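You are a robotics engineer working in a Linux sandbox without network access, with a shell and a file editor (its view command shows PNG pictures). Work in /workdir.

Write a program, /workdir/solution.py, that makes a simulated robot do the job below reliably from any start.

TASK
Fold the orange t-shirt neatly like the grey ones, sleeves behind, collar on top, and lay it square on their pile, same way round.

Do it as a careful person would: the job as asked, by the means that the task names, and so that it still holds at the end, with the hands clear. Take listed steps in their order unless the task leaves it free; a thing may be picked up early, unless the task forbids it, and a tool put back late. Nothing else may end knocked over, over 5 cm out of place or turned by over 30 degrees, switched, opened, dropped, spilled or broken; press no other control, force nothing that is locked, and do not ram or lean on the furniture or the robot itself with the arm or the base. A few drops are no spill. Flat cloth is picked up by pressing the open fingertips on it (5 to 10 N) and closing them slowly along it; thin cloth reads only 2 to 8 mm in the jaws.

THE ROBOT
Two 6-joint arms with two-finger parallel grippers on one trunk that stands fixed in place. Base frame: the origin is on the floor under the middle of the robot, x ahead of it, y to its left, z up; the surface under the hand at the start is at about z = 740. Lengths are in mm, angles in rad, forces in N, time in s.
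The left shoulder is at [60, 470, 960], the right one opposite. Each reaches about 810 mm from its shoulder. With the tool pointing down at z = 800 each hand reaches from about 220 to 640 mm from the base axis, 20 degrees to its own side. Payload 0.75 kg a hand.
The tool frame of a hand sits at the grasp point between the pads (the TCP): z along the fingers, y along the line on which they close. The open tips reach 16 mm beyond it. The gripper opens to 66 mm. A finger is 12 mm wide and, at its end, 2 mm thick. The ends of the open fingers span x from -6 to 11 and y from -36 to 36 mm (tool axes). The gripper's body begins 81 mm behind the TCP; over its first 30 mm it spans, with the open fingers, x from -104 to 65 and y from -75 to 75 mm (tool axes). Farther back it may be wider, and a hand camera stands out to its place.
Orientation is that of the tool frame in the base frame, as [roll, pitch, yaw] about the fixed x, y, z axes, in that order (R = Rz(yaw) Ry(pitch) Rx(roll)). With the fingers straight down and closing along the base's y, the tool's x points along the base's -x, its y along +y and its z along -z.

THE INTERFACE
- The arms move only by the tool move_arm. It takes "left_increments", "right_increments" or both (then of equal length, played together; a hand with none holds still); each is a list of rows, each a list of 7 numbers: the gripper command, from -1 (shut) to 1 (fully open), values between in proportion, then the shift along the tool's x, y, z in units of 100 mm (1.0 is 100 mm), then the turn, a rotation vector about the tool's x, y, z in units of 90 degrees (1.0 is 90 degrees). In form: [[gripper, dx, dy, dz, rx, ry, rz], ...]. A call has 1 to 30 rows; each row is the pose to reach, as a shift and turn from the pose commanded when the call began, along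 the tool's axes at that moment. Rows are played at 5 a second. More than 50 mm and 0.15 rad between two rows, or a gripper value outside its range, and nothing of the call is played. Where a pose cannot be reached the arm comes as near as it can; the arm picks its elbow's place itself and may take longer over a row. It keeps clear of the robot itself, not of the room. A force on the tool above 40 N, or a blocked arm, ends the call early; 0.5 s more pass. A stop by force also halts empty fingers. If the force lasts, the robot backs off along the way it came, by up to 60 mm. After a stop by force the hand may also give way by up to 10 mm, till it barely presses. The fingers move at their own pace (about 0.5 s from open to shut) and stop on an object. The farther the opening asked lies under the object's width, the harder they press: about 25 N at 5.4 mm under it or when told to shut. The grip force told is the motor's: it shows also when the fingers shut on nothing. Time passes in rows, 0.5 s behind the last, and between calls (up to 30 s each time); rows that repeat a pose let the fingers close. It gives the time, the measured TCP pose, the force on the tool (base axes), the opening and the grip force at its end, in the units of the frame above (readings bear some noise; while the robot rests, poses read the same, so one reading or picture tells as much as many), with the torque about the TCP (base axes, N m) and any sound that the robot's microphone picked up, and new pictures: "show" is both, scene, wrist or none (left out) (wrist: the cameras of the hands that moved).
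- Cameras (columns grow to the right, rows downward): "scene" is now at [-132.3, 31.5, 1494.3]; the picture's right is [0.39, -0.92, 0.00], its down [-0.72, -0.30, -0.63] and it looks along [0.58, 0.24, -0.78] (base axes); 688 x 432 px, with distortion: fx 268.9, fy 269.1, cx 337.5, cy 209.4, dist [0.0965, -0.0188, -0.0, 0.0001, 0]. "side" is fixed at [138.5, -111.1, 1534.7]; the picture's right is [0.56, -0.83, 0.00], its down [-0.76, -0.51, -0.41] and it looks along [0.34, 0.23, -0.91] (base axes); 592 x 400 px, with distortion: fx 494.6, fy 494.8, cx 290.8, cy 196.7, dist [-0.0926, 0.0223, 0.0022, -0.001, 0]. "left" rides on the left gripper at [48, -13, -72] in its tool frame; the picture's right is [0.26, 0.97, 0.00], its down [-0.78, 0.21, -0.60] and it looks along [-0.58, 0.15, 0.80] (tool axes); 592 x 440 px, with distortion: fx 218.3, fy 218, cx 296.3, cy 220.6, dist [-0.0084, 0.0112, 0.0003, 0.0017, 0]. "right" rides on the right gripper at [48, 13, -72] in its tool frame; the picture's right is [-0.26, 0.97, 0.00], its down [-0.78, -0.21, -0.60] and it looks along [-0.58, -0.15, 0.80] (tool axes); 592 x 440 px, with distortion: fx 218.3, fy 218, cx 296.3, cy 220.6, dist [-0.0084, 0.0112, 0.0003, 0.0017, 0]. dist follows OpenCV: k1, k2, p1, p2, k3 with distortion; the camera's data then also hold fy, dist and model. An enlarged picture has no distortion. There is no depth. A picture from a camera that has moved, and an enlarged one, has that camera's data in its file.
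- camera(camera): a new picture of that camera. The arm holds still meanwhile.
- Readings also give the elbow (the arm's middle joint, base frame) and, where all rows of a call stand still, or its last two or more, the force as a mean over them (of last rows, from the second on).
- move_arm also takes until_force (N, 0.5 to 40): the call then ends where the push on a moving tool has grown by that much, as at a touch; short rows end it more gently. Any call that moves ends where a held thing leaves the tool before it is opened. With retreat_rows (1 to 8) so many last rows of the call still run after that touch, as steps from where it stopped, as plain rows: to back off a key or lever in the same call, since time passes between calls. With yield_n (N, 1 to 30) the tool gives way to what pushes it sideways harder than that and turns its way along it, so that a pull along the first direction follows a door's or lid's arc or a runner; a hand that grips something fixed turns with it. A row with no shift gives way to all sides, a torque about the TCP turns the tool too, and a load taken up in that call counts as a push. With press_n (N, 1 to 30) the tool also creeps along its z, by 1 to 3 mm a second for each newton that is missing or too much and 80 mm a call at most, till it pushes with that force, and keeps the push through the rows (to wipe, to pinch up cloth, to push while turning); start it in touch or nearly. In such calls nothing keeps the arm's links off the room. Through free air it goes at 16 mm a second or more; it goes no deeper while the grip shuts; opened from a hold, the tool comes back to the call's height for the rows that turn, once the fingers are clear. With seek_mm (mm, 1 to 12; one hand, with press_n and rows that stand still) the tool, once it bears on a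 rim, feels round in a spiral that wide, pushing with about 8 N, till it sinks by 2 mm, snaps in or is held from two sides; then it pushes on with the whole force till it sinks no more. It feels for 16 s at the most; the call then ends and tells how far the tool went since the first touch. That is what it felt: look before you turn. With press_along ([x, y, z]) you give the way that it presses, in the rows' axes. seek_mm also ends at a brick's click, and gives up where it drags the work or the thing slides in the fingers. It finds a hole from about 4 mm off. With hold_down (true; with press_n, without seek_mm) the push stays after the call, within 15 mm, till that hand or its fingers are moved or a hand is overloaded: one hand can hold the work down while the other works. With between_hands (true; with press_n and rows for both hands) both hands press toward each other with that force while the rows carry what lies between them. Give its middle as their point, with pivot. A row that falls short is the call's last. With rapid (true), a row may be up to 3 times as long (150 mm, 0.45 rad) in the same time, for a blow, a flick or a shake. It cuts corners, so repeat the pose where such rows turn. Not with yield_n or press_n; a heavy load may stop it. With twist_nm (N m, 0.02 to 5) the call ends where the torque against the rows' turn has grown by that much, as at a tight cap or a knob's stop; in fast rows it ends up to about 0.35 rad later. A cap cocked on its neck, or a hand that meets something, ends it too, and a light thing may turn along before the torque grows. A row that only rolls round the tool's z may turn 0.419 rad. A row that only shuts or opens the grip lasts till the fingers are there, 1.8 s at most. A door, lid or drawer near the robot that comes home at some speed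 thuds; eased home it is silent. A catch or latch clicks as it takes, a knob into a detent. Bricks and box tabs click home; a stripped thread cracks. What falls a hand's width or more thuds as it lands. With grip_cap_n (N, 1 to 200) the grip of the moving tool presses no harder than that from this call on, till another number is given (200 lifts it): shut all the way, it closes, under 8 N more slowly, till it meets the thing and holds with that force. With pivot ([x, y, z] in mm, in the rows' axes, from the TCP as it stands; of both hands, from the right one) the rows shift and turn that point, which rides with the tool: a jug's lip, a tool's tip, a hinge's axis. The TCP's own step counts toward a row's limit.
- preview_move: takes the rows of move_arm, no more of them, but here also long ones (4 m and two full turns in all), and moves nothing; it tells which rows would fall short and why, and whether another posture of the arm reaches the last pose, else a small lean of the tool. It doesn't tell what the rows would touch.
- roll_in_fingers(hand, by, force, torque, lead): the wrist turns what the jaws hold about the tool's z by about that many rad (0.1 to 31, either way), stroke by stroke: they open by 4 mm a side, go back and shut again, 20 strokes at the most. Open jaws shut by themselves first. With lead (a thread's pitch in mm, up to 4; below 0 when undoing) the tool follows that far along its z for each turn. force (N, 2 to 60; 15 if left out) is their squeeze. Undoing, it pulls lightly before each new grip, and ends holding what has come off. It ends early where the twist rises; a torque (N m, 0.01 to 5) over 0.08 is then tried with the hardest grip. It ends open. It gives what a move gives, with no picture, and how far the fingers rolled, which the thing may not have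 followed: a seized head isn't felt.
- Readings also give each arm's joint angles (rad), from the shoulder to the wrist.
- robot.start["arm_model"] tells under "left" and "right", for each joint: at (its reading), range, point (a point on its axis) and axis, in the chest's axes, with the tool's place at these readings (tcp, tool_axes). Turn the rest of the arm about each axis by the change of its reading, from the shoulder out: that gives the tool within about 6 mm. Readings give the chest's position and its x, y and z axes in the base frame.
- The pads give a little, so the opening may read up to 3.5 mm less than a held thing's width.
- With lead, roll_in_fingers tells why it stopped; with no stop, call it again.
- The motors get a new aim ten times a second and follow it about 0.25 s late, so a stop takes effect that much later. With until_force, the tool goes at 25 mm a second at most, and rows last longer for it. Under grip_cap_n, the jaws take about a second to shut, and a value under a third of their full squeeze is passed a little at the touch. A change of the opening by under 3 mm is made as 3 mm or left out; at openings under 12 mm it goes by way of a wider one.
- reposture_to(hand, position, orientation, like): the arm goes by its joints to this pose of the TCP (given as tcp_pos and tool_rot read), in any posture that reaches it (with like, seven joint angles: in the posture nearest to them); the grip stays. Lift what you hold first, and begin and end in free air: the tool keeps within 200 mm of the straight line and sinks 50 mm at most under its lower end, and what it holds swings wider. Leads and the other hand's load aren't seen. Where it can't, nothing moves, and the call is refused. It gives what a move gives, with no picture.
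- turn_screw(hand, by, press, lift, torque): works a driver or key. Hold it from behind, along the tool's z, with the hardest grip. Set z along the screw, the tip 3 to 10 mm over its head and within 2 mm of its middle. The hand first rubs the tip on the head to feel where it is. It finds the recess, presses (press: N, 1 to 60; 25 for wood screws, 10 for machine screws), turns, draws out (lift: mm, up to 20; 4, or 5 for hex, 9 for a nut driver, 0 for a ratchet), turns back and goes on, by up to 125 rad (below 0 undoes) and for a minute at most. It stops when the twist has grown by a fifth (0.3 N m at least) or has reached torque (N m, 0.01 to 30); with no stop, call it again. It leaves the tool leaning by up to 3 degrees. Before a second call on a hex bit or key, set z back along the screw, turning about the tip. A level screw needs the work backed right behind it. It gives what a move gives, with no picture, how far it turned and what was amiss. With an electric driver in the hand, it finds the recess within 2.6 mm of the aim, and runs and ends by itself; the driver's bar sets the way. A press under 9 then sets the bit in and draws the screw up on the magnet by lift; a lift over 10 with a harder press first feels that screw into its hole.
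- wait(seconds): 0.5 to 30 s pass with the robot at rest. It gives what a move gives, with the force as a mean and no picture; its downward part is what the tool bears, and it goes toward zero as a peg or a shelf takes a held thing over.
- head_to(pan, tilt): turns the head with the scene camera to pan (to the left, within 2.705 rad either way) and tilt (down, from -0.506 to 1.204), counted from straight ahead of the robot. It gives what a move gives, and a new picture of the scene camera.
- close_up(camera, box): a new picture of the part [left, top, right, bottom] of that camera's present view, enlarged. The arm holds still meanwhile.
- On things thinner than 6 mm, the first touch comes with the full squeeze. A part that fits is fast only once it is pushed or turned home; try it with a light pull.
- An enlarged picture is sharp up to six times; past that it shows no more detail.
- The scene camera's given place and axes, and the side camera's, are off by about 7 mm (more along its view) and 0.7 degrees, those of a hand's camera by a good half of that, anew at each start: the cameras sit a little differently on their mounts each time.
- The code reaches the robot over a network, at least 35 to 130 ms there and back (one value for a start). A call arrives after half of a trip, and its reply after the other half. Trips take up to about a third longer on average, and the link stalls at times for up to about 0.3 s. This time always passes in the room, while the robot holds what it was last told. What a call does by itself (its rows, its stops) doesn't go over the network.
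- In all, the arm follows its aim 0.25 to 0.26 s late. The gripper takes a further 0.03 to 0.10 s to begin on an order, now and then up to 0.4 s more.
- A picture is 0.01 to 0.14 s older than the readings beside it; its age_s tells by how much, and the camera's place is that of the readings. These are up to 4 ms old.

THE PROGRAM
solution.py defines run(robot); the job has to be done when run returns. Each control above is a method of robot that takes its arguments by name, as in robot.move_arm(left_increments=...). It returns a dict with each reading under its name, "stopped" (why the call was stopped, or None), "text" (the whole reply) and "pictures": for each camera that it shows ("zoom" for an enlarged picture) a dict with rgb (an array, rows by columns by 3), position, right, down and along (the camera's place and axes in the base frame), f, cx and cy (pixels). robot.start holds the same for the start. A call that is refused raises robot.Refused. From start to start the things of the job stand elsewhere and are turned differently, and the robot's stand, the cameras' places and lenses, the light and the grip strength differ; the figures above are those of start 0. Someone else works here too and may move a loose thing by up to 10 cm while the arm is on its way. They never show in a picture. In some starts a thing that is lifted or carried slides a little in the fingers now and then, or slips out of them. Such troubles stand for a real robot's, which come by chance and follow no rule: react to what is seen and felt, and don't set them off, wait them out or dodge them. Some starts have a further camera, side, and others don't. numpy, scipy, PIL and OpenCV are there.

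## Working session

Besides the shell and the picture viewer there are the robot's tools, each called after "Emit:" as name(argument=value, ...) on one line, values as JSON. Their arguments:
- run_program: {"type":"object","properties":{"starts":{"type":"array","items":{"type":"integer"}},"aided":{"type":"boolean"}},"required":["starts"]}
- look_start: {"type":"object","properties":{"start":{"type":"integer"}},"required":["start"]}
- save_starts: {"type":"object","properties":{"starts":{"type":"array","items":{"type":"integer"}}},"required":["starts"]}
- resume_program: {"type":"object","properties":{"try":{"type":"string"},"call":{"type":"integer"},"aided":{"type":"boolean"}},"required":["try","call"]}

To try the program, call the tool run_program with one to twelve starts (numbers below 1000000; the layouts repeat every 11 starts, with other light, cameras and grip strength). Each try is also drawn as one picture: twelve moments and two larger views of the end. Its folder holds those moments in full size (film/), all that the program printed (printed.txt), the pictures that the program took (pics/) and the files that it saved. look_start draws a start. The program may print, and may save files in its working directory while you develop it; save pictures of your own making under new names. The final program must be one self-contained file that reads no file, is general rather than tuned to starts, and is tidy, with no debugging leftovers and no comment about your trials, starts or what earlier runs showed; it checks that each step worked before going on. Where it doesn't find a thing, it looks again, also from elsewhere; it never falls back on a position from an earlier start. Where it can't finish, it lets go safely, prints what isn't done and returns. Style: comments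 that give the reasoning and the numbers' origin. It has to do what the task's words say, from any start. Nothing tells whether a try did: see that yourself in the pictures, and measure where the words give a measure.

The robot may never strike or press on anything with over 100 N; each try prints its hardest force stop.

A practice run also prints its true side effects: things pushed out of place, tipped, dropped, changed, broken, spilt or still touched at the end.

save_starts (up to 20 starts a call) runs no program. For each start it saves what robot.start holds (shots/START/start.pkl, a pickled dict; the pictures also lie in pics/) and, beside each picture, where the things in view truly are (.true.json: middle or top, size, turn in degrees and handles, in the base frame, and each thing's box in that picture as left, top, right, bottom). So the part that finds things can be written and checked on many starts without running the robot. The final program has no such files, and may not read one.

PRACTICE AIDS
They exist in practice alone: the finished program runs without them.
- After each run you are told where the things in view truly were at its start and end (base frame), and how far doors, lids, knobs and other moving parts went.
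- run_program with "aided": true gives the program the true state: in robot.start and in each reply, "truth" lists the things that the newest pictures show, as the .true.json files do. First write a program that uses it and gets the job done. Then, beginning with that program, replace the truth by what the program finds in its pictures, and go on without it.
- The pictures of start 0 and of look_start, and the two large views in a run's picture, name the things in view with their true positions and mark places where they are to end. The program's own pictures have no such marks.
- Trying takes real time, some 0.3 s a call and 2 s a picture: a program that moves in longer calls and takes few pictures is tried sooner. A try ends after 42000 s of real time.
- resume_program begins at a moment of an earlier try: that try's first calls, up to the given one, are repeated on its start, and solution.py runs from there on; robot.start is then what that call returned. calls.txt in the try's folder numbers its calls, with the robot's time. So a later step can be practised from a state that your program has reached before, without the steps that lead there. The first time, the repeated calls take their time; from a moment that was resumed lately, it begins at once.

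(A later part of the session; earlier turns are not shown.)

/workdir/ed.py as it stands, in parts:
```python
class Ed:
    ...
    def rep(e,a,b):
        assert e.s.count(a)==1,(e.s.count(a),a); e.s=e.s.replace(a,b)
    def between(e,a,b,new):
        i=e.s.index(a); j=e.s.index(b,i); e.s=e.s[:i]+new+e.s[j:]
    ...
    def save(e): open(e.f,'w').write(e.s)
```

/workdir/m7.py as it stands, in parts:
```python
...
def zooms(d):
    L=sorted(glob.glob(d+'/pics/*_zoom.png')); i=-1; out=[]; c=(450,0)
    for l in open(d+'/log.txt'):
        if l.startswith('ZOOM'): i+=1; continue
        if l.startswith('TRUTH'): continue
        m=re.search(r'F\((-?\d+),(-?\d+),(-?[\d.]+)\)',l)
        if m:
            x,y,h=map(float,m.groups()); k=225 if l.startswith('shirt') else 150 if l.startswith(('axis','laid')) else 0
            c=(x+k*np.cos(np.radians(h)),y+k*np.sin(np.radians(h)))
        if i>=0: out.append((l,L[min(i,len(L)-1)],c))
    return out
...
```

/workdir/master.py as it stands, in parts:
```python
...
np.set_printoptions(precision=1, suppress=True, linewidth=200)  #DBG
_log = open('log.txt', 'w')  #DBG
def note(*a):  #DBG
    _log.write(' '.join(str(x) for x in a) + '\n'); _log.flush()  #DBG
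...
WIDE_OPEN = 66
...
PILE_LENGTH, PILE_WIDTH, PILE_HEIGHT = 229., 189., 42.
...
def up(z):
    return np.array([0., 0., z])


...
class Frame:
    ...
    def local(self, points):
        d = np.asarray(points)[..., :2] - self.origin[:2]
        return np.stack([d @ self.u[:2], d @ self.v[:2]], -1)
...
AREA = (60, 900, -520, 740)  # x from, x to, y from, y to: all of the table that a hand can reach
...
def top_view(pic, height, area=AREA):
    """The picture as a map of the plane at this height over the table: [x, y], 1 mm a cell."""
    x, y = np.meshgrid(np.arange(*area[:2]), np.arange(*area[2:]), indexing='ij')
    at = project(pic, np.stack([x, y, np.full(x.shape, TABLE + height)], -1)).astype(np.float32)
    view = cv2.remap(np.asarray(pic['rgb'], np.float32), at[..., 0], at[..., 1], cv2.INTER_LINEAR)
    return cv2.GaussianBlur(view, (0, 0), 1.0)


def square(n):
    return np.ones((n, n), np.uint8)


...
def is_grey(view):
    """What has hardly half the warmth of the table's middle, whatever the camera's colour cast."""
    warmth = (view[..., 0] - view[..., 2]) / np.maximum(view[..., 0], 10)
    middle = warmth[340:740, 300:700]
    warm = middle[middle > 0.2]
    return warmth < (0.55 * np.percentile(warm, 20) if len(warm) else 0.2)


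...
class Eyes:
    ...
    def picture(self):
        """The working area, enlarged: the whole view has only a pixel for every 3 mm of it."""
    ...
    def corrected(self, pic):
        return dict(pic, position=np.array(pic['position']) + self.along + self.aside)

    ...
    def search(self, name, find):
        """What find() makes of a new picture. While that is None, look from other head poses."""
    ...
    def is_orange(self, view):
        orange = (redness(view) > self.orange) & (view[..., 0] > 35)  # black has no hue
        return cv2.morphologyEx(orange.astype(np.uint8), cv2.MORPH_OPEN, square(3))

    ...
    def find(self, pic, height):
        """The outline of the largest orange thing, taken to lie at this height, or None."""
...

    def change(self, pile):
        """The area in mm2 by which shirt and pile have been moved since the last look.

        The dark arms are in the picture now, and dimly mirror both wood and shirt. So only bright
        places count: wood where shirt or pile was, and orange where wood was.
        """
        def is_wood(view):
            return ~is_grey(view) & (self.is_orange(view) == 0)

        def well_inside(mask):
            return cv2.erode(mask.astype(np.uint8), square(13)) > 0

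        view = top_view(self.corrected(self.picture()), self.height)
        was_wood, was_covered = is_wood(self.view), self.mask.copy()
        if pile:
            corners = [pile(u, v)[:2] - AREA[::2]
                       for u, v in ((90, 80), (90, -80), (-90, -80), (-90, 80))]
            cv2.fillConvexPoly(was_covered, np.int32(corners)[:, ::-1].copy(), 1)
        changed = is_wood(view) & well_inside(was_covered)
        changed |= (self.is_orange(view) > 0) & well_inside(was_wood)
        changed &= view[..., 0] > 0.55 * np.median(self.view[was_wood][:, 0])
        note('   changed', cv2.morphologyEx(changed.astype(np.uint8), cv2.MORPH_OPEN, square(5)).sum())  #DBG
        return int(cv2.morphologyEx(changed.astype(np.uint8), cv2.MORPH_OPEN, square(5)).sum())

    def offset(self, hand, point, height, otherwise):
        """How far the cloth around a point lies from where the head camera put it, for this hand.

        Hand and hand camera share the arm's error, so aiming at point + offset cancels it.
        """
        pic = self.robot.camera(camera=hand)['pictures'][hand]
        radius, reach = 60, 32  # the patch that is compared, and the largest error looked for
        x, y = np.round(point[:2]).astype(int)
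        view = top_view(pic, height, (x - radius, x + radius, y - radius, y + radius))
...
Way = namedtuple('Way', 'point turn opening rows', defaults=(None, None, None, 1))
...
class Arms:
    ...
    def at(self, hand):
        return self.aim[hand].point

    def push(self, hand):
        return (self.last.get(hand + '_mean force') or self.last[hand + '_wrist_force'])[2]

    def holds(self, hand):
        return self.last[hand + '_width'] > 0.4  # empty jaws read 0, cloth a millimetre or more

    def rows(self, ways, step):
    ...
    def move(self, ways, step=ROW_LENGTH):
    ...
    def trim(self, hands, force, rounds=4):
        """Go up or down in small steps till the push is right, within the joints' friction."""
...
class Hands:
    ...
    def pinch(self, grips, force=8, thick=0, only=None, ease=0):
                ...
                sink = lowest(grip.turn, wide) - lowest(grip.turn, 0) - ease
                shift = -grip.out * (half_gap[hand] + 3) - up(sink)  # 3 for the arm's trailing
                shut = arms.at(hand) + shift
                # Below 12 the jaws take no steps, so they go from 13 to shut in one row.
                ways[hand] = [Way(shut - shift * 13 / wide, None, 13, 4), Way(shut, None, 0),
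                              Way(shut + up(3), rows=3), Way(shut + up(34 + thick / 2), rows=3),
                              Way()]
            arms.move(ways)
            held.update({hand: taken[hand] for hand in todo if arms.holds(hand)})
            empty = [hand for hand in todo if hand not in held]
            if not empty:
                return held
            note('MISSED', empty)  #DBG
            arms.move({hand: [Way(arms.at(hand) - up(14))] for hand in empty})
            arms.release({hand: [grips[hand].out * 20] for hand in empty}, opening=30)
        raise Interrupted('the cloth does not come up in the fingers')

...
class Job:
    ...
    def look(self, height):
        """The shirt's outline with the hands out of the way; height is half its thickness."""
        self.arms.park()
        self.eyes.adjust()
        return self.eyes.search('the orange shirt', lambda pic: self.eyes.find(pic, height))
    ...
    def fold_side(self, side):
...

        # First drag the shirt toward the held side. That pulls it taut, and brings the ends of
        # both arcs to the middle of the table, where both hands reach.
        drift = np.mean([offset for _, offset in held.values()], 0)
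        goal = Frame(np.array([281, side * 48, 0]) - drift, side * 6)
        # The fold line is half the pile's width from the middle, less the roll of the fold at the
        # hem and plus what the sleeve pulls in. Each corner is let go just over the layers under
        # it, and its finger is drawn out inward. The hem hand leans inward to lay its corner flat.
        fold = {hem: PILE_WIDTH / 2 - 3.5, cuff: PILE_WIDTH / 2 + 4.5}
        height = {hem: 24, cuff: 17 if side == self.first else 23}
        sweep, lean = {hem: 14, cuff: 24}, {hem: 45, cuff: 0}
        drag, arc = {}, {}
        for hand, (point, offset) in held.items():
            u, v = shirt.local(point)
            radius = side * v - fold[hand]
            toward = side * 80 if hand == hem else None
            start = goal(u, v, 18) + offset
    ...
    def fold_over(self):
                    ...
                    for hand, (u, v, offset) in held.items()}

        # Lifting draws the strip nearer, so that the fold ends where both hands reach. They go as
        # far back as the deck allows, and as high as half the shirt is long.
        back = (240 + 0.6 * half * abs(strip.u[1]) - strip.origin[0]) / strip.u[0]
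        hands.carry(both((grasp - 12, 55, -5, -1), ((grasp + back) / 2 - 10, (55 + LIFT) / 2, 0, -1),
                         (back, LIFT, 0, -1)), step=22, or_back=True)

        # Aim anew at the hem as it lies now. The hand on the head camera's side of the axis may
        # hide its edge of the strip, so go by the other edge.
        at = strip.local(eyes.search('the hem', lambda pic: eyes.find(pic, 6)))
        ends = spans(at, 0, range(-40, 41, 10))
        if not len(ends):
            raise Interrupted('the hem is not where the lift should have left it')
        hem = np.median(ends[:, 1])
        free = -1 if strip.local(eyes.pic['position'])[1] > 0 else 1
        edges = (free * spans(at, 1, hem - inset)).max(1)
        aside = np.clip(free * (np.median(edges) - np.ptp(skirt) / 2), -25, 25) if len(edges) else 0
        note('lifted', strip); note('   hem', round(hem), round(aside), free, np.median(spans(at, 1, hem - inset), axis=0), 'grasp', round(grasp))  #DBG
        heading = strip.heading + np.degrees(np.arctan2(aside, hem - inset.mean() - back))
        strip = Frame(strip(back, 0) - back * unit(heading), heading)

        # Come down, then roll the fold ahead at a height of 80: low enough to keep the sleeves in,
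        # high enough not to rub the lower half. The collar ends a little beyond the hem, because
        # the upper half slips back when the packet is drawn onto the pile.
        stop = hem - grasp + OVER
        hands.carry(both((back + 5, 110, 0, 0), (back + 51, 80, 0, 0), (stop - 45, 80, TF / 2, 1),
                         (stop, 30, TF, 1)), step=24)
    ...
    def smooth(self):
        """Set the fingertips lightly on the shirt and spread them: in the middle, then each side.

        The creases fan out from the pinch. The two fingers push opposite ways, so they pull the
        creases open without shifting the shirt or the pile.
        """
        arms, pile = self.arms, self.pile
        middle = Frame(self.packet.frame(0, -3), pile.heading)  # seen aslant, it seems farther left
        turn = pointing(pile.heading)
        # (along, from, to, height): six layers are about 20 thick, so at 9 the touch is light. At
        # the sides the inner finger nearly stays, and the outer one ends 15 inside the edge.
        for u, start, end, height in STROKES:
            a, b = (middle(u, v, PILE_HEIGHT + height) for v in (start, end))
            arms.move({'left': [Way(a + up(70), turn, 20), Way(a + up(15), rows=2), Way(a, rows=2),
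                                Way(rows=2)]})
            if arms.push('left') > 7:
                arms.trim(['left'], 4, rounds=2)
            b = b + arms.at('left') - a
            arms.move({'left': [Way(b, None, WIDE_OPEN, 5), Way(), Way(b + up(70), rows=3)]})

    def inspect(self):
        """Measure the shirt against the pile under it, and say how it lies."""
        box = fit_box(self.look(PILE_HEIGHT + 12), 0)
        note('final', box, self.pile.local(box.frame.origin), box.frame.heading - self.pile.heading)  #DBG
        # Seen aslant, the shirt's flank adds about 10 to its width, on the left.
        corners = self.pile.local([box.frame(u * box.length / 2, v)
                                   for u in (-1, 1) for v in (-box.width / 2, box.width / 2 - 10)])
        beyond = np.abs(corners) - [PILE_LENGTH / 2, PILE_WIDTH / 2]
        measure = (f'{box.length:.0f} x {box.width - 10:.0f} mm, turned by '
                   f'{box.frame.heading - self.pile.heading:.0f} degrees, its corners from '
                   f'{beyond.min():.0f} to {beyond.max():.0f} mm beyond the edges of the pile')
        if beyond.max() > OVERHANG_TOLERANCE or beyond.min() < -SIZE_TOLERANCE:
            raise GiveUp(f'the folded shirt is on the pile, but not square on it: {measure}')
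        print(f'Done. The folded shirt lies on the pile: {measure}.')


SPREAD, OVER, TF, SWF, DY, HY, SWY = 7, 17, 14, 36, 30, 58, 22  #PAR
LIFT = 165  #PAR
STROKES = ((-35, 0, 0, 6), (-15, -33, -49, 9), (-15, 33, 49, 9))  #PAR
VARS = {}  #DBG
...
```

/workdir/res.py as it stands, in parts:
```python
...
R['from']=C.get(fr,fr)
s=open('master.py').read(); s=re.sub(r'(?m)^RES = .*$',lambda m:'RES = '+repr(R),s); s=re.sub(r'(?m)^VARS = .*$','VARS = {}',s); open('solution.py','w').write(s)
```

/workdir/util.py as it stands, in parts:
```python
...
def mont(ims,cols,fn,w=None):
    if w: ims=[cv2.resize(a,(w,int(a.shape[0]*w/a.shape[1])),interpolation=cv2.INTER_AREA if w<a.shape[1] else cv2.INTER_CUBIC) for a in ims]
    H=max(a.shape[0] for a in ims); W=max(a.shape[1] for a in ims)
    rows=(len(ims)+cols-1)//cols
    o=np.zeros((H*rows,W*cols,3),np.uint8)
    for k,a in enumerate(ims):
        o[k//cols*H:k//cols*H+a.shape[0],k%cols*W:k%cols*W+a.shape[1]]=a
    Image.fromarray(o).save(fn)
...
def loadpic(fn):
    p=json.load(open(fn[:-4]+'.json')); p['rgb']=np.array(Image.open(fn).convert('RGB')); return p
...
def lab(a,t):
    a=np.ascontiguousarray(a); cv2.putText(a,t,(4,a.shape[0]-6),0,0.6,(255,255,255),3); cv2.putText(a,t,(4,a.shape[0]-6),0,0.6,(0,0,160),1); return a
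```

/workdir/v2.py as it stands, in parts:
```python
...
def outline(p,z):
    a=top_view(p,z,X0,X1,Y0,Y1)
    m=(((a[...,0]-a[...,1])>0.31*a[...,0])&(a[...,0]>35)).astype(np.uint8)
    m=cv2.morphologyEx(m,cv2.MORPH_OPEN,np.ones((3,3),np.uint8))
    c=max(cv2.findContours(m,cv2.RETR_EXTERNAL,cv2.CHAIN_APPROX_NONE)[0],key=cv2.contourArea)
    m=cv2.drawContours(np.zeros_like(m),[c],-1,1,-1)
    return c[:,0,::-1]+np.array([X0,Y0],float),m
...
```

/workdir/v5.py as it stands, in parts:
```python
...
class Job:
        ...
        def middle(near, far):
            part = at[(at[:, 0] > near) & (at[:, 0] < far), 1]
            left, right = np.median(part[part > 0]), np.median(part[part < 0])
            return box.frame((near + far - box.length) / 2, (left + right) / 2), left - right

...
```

View /workdir/tmp/a.png

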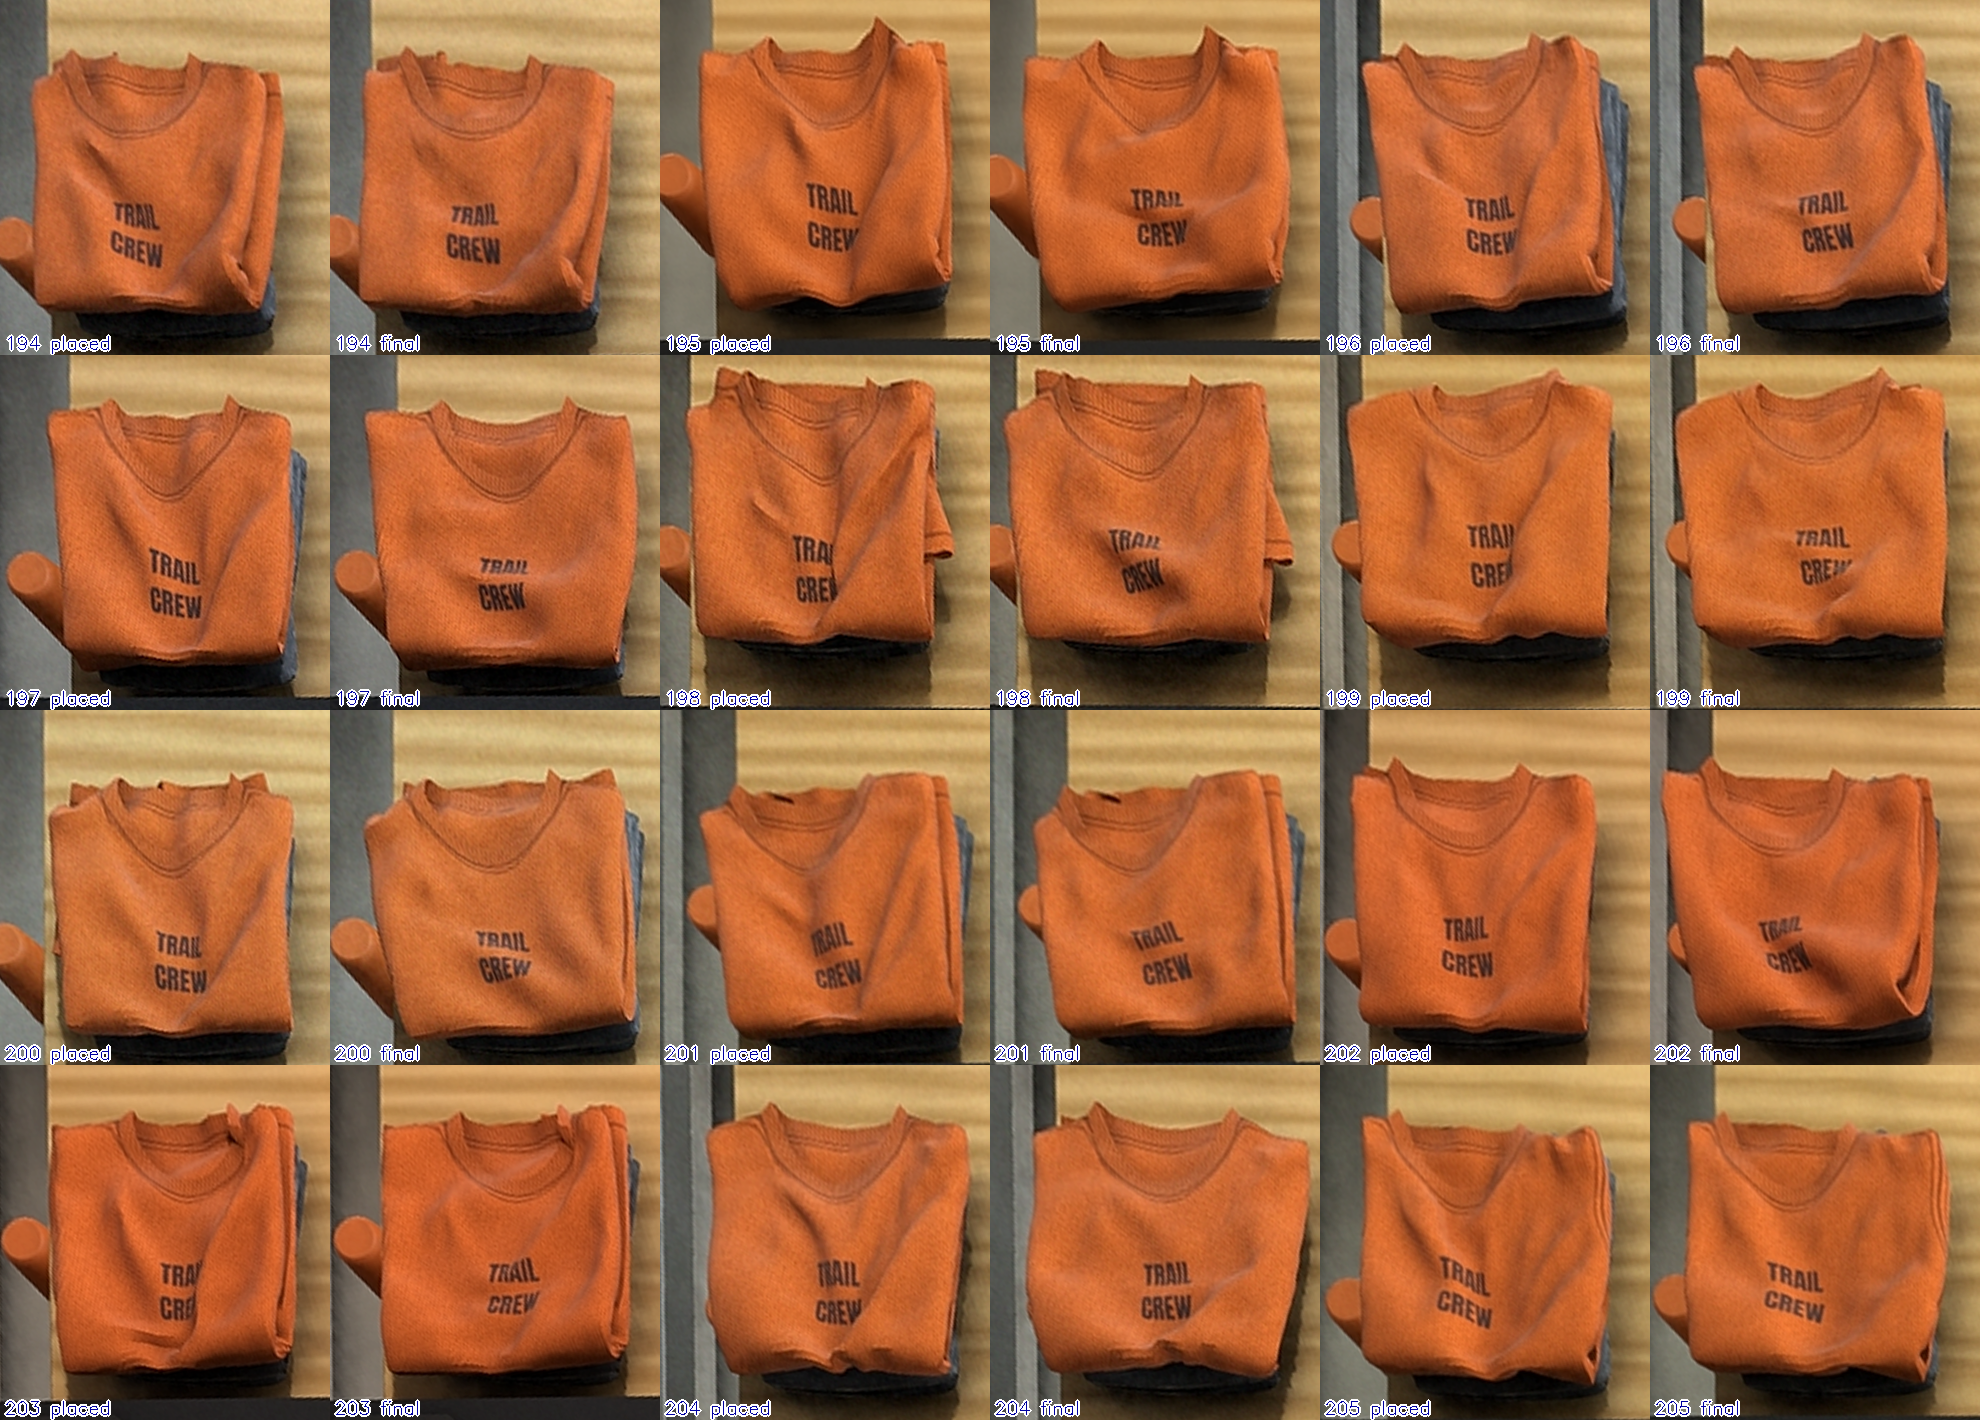

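```bash
cd /workdir; cp master.py m_032.py; cat > e.py <<'E'
from ed import Ed
e=Ed('master.py')
e.between("    def change(self, pile):","    def offset(self, hand",'''    def is_wood(self, view):
        return ~is_grey(view) & (self.is_orange(view) == 0)

    def free_edges(self):
        """The points of the outline that border on wood, and not on a hand in front of the shirt."""
        wood = self.is_wood(self.view)
        wood &= self.view[..., 0] > 0.4 * np.median(self.view[wood][:, 0])
        i, j = (self.outline - AREA[::2]).astype(int).T
        return self.outline[cv2.blur(wood.astype(np.float32), (21, 21))[i, j] > 0.35]

    def change(self, pile):
        """The area in mm2 by which shirt and pile have been moved since the last look.

        The dark arms are in the picture now, and dimly mirror both wood and shirt. So only bright
        places count: wood where shirt or pile was, and orange where wood was.
        """
        def well_inside(mask):
            return cv2.erode(mask.astype(np.uint8), square(13)) > 0

        view = top_view(self.corrected(self.picture()), self.height)
        was_wood, was_covered = self.is_wood(self.view), self.mask.copy()
        if pile:
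            corners = [pile(u, v)[:2] - AREA[::2]
                       for u, v in ((90, 80), (90, -80), (-90, -80), (-90, 80))]
            cv2.fillConvexPoly(was_covered, np.int32(corners)[:, ::-1].copy(), 1)
        changed = self.is_wood(view) & well_inside(was_covered)
        changed |= (self.is_orange(view) > 0) & well_inside(was_wood)
        changed &= view[..., 0] > 0.55 * np.median(self.view[was_wood][:, 0])
        note('   changed', cv2.morphologyEx(changed.astype(np.uint8), cv2.MORPH_OPEN, square(5)).sum())  #DBG
        return int(cv2.morphologyEx(changed.astype(np.uint8), cv2.MORPH_OPEN, square(5)).sum())

''')
e.between("        # Aim anew at the hem as it lies now.","        heading = strip.heading + np.degrees(np.arctan2(aside",'''        # Aim anew at the hem as it lies now, by those of its edges that the hands do not hide.
        def skirt_in_view(pic):
            if eyes.find(pic, 6) is None:
                return None
            u, v = strip.local(eyes.free_edges()).T
            end = u[(abs(v) < 55) & (u > back + 220)]
            if len(end) < 12:
                return None
            hem = np.median(end)
            sides = v[(abs(v) > 55) & (u < hem - inset.min()) & (u > hem - inset.max() - 40)]
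            off = sides - np.sign(sides) * np.ptp(skirt) / 2
            note('lifted', strip); note('   hem', round(hem), len(end), 'sides', [(int((sides * s > 0).sum()), np.round(np.median(off[sides * s > 0])) if (sides * s > 0).any() else 0) for s in (-1, 1)], 'grasp', round(grasp))  #DBG
            return hem, np.clip(np.median(off), -25, 25) if len(off) >= 12 else 0

        hem, aside = eyes.search('the hem', skirt_in_view)
''')
e.rep("cuff: PILE_WIDTH / 2 + 4.5}","cuff: PILE_WIDTH / 2 + 2.5}")
e.rep("""    def holds(self, hand):
        return self.last[hand + '_width'] > 0.4  # empty jaws read 0, cloth a millimetre or more
""","""    def holds(self, hand, least=0.4):
        return self.last[hand + '_width'] > least  # empty jaws read 0
""")
e.rep("""            held.update({hand: taken[hand] for hand in todo if arms.holds(hand)})
""","""            # A shirt has a front and a back, which read 2 or more together. One of them alone
            # reads under 1, and would be pulled away from the other.
            held.update({hand: taken[hand] for hand in todo if arms.holds(hand, 1.1)})
""")
e.between("        # (along, from, to, height): six layers","    def inspect(self):",'''        # (along, across, spread, travel, height): six layers are about 20 thick, so at 9 the touch
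        # is light. At the sides the inner finger stays, and the outer one goes only as far as a
        # crease has slack, else it would roll the shirt's edge outward.
        for u, v, spread, travel, height in STROKES:
            if v < 0: self.look(54); note('centred', self.packet)  #DBG
            start = middle(u, v, PILE_HEIGHT + height)
            arms.move({'left': [Way(start + up(70), turn, WIDE_OPEN - spread),
                                Way(start + up(15), rows=2), Way(start, rows=2), Way(rows=2)]})
            if arms.push('left') > 7:
                arms.trim(['left'], 4, rounds=2)
            end = arms.at('left') + travel * middle.v
            arms.move({'left': [Way(end, None, WIDE_OPEN, 5), Way(), Way(end + up(70), rows=3)]})

''')
e.rep("STROKES = ((-35, 0, 0, 6), (-15, -33, -49, 9), (-15, 33, 49, 9))  #PAR","STROKES = ((-60, 0, 40, 0, 6), (-20, 0, 40, 0, 6), (-10, -37, 20, -10, 9), (-10, 37, 20, 10, 9))  #PAR")
e.rep("= 7, 17, 14, 36, 30, 58, 22","= 7, 35, 14, 36, 30, 58, 22")
e.save()
E
python e.py; cat ed.py; grep -h -E "^(pinch|play)" runs/032_*/log.txt | awk '{for(i=1;i<=NF;i++) if($i ~ /^w=/){w=substr($i,3)+0; if(w<12) print w}}' | sort -n | head -20 | tr '\n' ' '
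cat > t.py <<'E'
import sys,re,glob
from util import *
from m7 import zooms
import importlib.util
src=open('master.py').read().replace("_log = open('log.txt', 'w')","_log = open('/dev/null','w')"); M={}; exec(src,M)
ims=[]
for d in sorted(glob.glob('runs/032_*'))[:11]+['runs/033_start198']:
    L=open(d+'/log.txt').read(); Z=zooms(d)
    f=[f for l,f,c in Z if l.startswith('lifted')][0]
    e=M['Eyes'].__new__(M['Eyes']); e.along=np.zeros(3); e.aside=np.zeros(3); m=re.search(r'colours .* (\S+)\n',L); e.orange=float(m[1]) if m else 0.35
    e.find(loadpic(f),6); P=e.free_edges()
    v=np.clip(e.view,0,255).astype(np.uint8).copy()
    for p in (P-M['AREA'][::2]).astype(int): cv2.circle(v,(p[1],p[0]),1,(0,0,255),-1)
    ims.append(lab(np.ascontiguousarray(v[120:580,290:750][::-1,::-1]),d[5:]))
mont(ims,4,'tmp/a.png')
E
python t.py
```

```text
class Ed:
    def __init__(e,f): e.f=f; e.s=open(f).read()
    def rep(e,a,b):
        assert e.s.count(a)==1,(e.s.count(a),a); e.s=e.s.replace(a,b)
    def between(e,a,b,new):
        i=e.s.index(a); j=e.s.index(b,i); e.s=e.s[:i]+new+e.s[j:]
    def defs(e,**k):
        import re
        i=e.s.index('DEF = dict('); j=e.s.index('VARS =',i); d=eval(e.s[i+6:j]); d.update(k)
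        e.s=e.s[:i]+'DEF = dict('+', '.join(f'{a}={b!r}' for a,b in d.items())+')\n'+e.s[j:]
    def save(e): open(e.f,'w').write(e.s)
0 0 0 0 0 0 0 0 0 0 0 0 0 0 0 0 0 0 0 0 
```

View /workdir/tmp/a.png

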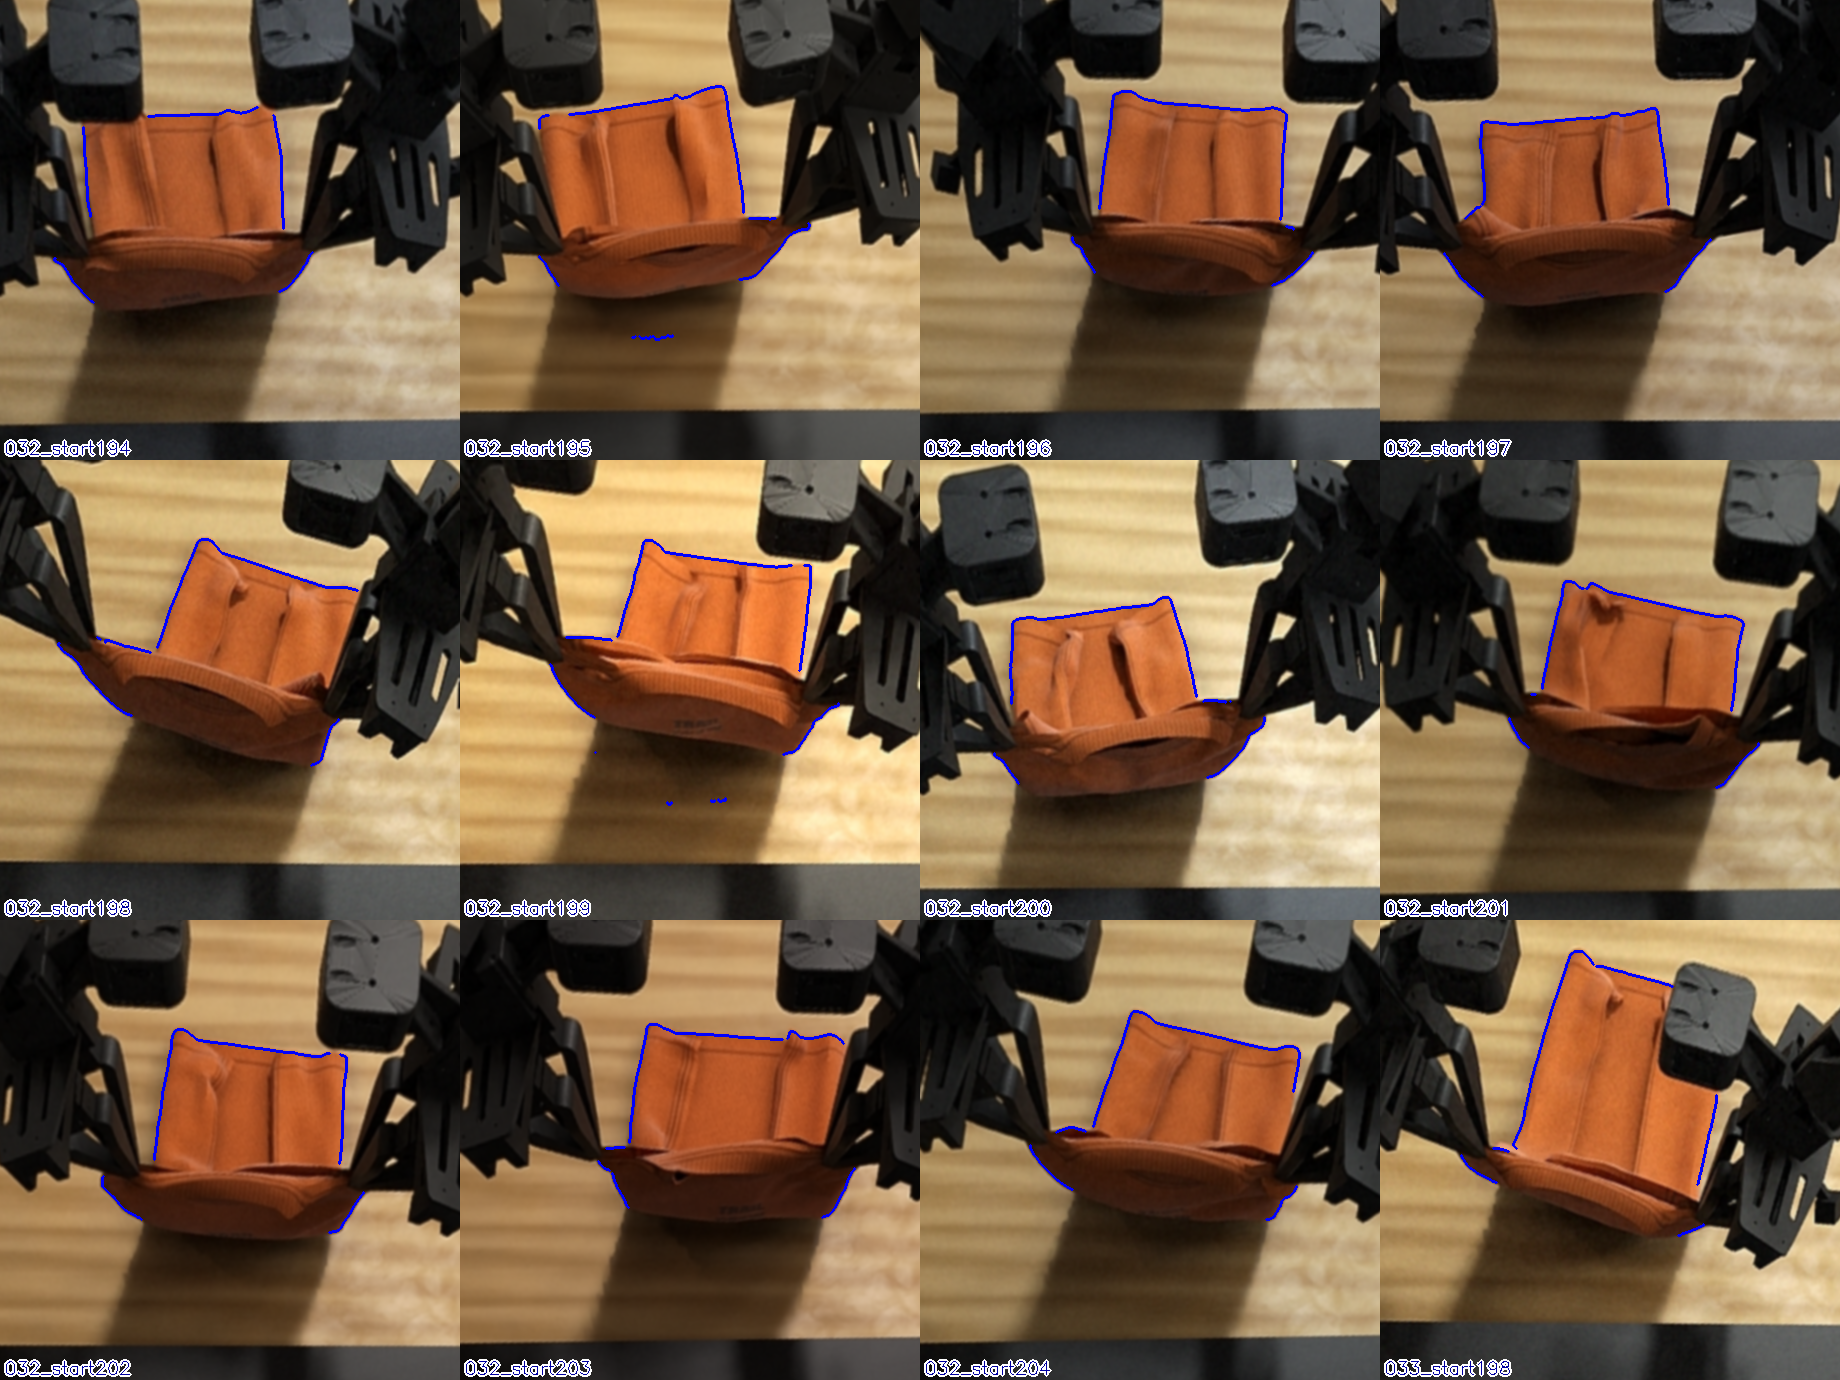

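```bash
cd /workdir; grep -h -E " t=" runs/032_*/log.txt runs/022_*/log.txt| awk '{for(i=1;i<=NF;i++) if($i ~ /^w=/){w=substr($i,3)+0; if(w<12 && w>0.2) print w}}' | sort -n | head -24 | tr '\n' ' '; cat fake7.py | head -60; python fake7.py master 194,198 2>&1 | tail -8
```

```text
0.5 0.5 0.7 1.4 1.4 1.6 1.6 1.6 1.6 1.6 1.6 1.6 1.8 1.8 1.8 1.8 1.9 1.9 1.9 1.9 1.9 1.9 1.9 1.9 """dry run of the motion code: ideal arms, a drawn outline instead of pictures"""
import sys,os,importlib,numpy as np
os.chdir('/workdir/tmp'); sys.path.insert(0,'/workdir')
from fake import Fake
from util import truth,loadpic,pics
M=importlib.import_module(sys.argv[1])
zoom=loadpic(pics('008_start10','zoom')[0])
Fake.close_up=lambda s,**k: dict(s.st,pictures={'zoom':zoom},truth=[])
def rect(F,L,W):
    c=[(-L/2,-W/2),(L/2,-W/2),(L/2,W/2),(-L/2,W/2)]
    return np.array([F(*(np.array(a)+(np.array(b)-a)*t))[:2] for a,b in zip(c,c[1:]+c[:1]) for t in np.arange(0,1,.005)])
def pat(F,lim=999): return np.array([F(u,min(v,lim))[:2] for u,v in M.PATTERN])
S={}
def find(s,pic,h):
    s.raw=s.pic=zoom; s.outline=S['o']; return s.outline
M.Eyes.find=find; M.Eyes.learn_colours=lambda s:None; M.Eyes.offset=lambda s,*a:np.zeros(3); M.Eyes.has_moved=M.Eyes.change=lambda *a:0
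def after(name,f,before=None):
    g=getattr(M.Job,name)
    def h(s,*a):
        g(s,*a); S['o']=f(s,*a)
    setattr(M.Job,name,h)
after('slide',lambda s:pat(s.shirt))
after('fold_side',lambda s,side:np.array([s.shirt(u,side*min(side*v,92))[:2] for u,v in M.PATTERN]) if side==s.first else rect(M.Frame(s.shirt(225,0),s.shirt.heading),448,180))
after('turn_strip',lambda s:rect(M.Frame(s.shirt.origin,s.shirt.heading+4),448,180))
after('fold_over',lambda s:rect(M.Frame((440,-10),3),226,184))
after('shift',lambda s:rect(M.Frame(s.pile(290,4),5),226,184))
after('draw_onto',lambda s,*a:rect(M.Frame(s.pile(3,4),s.pile.heading+2),226,194))
mv=Fake.move_arm
def move(s,**k):
    r=mv(s,**k); print('M',*np.round(np.r_[r['left_tcp_pos'],r['right_tcp_pos']]).astype(int),*np.round(np.r_[r['left_tool_rot'][1:],r['right_tool_rot'][1:]],2),round(r['t'],1)) if len(sys.argv)>3 else 0; return r
Fake.move_arm=move
for i in map(int,sys.argv[2].split(',')):
    T=truth(i); pile=M.Frame(T[1]['centre'],T[1]['yaw']+90); M.fit_pile=lambda p:pile
    S['o']=pat(M.Frame(np.mean(T[0]['own_corners'][:2],0),3))
    out=[]; M.note=lambda *a:out.append(' '.join(map(str,a)))
    r=Fake(i); M.run(r); print(i,round(r.st['t']),[o[:90] for o in out if any(k in o for k in('CUT','grasp','GIVEUP','INTERR'))])
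    found = find(self.picture())
  File "/workdir/master.py", line 980, in skirt_in_view
    u, v = strip.local(eyes.free_edges()).T
                       ~~~~~~~~~~~~~~~^^
  File "/workdir/master.py", line 347, in free_edges
    wood = self.is_wood(self.view)
                        ^^^^^^^^^
AttributeError: 'Eyes' object has no attribute 'view'
```

```bash
cd /workdir; sed -i 's/^M.Eyes.find=find;/M.Eyes.free_edges=lambda s:s.outline; M.Eyes.find=find;/' fake7.py; python fake7.py master 194,198 2>&1 | tail -8; cp master.py solution.py
```

```text
Done. The folded shirt lies on the pile: 226 x 184 mm, turned by 2 degrees, its corners from -8 to 5 mm beyond the edges of the pile.
194 184 ['   hem 448 123 sides [(47, np.float64(-0.0)), (47, np.float64(-0.0))] grasp 54']
Done. The folded shirt lies on the pile: 226 x 184 mm, turned by 2 degrees, its corners from -8 to 5 mm beyond the edges of the pile.
198 183 ['   hem 448 123 sides [(47, np.float64(0.0)), (47, np.float64(0.0))] grasp 54']
```

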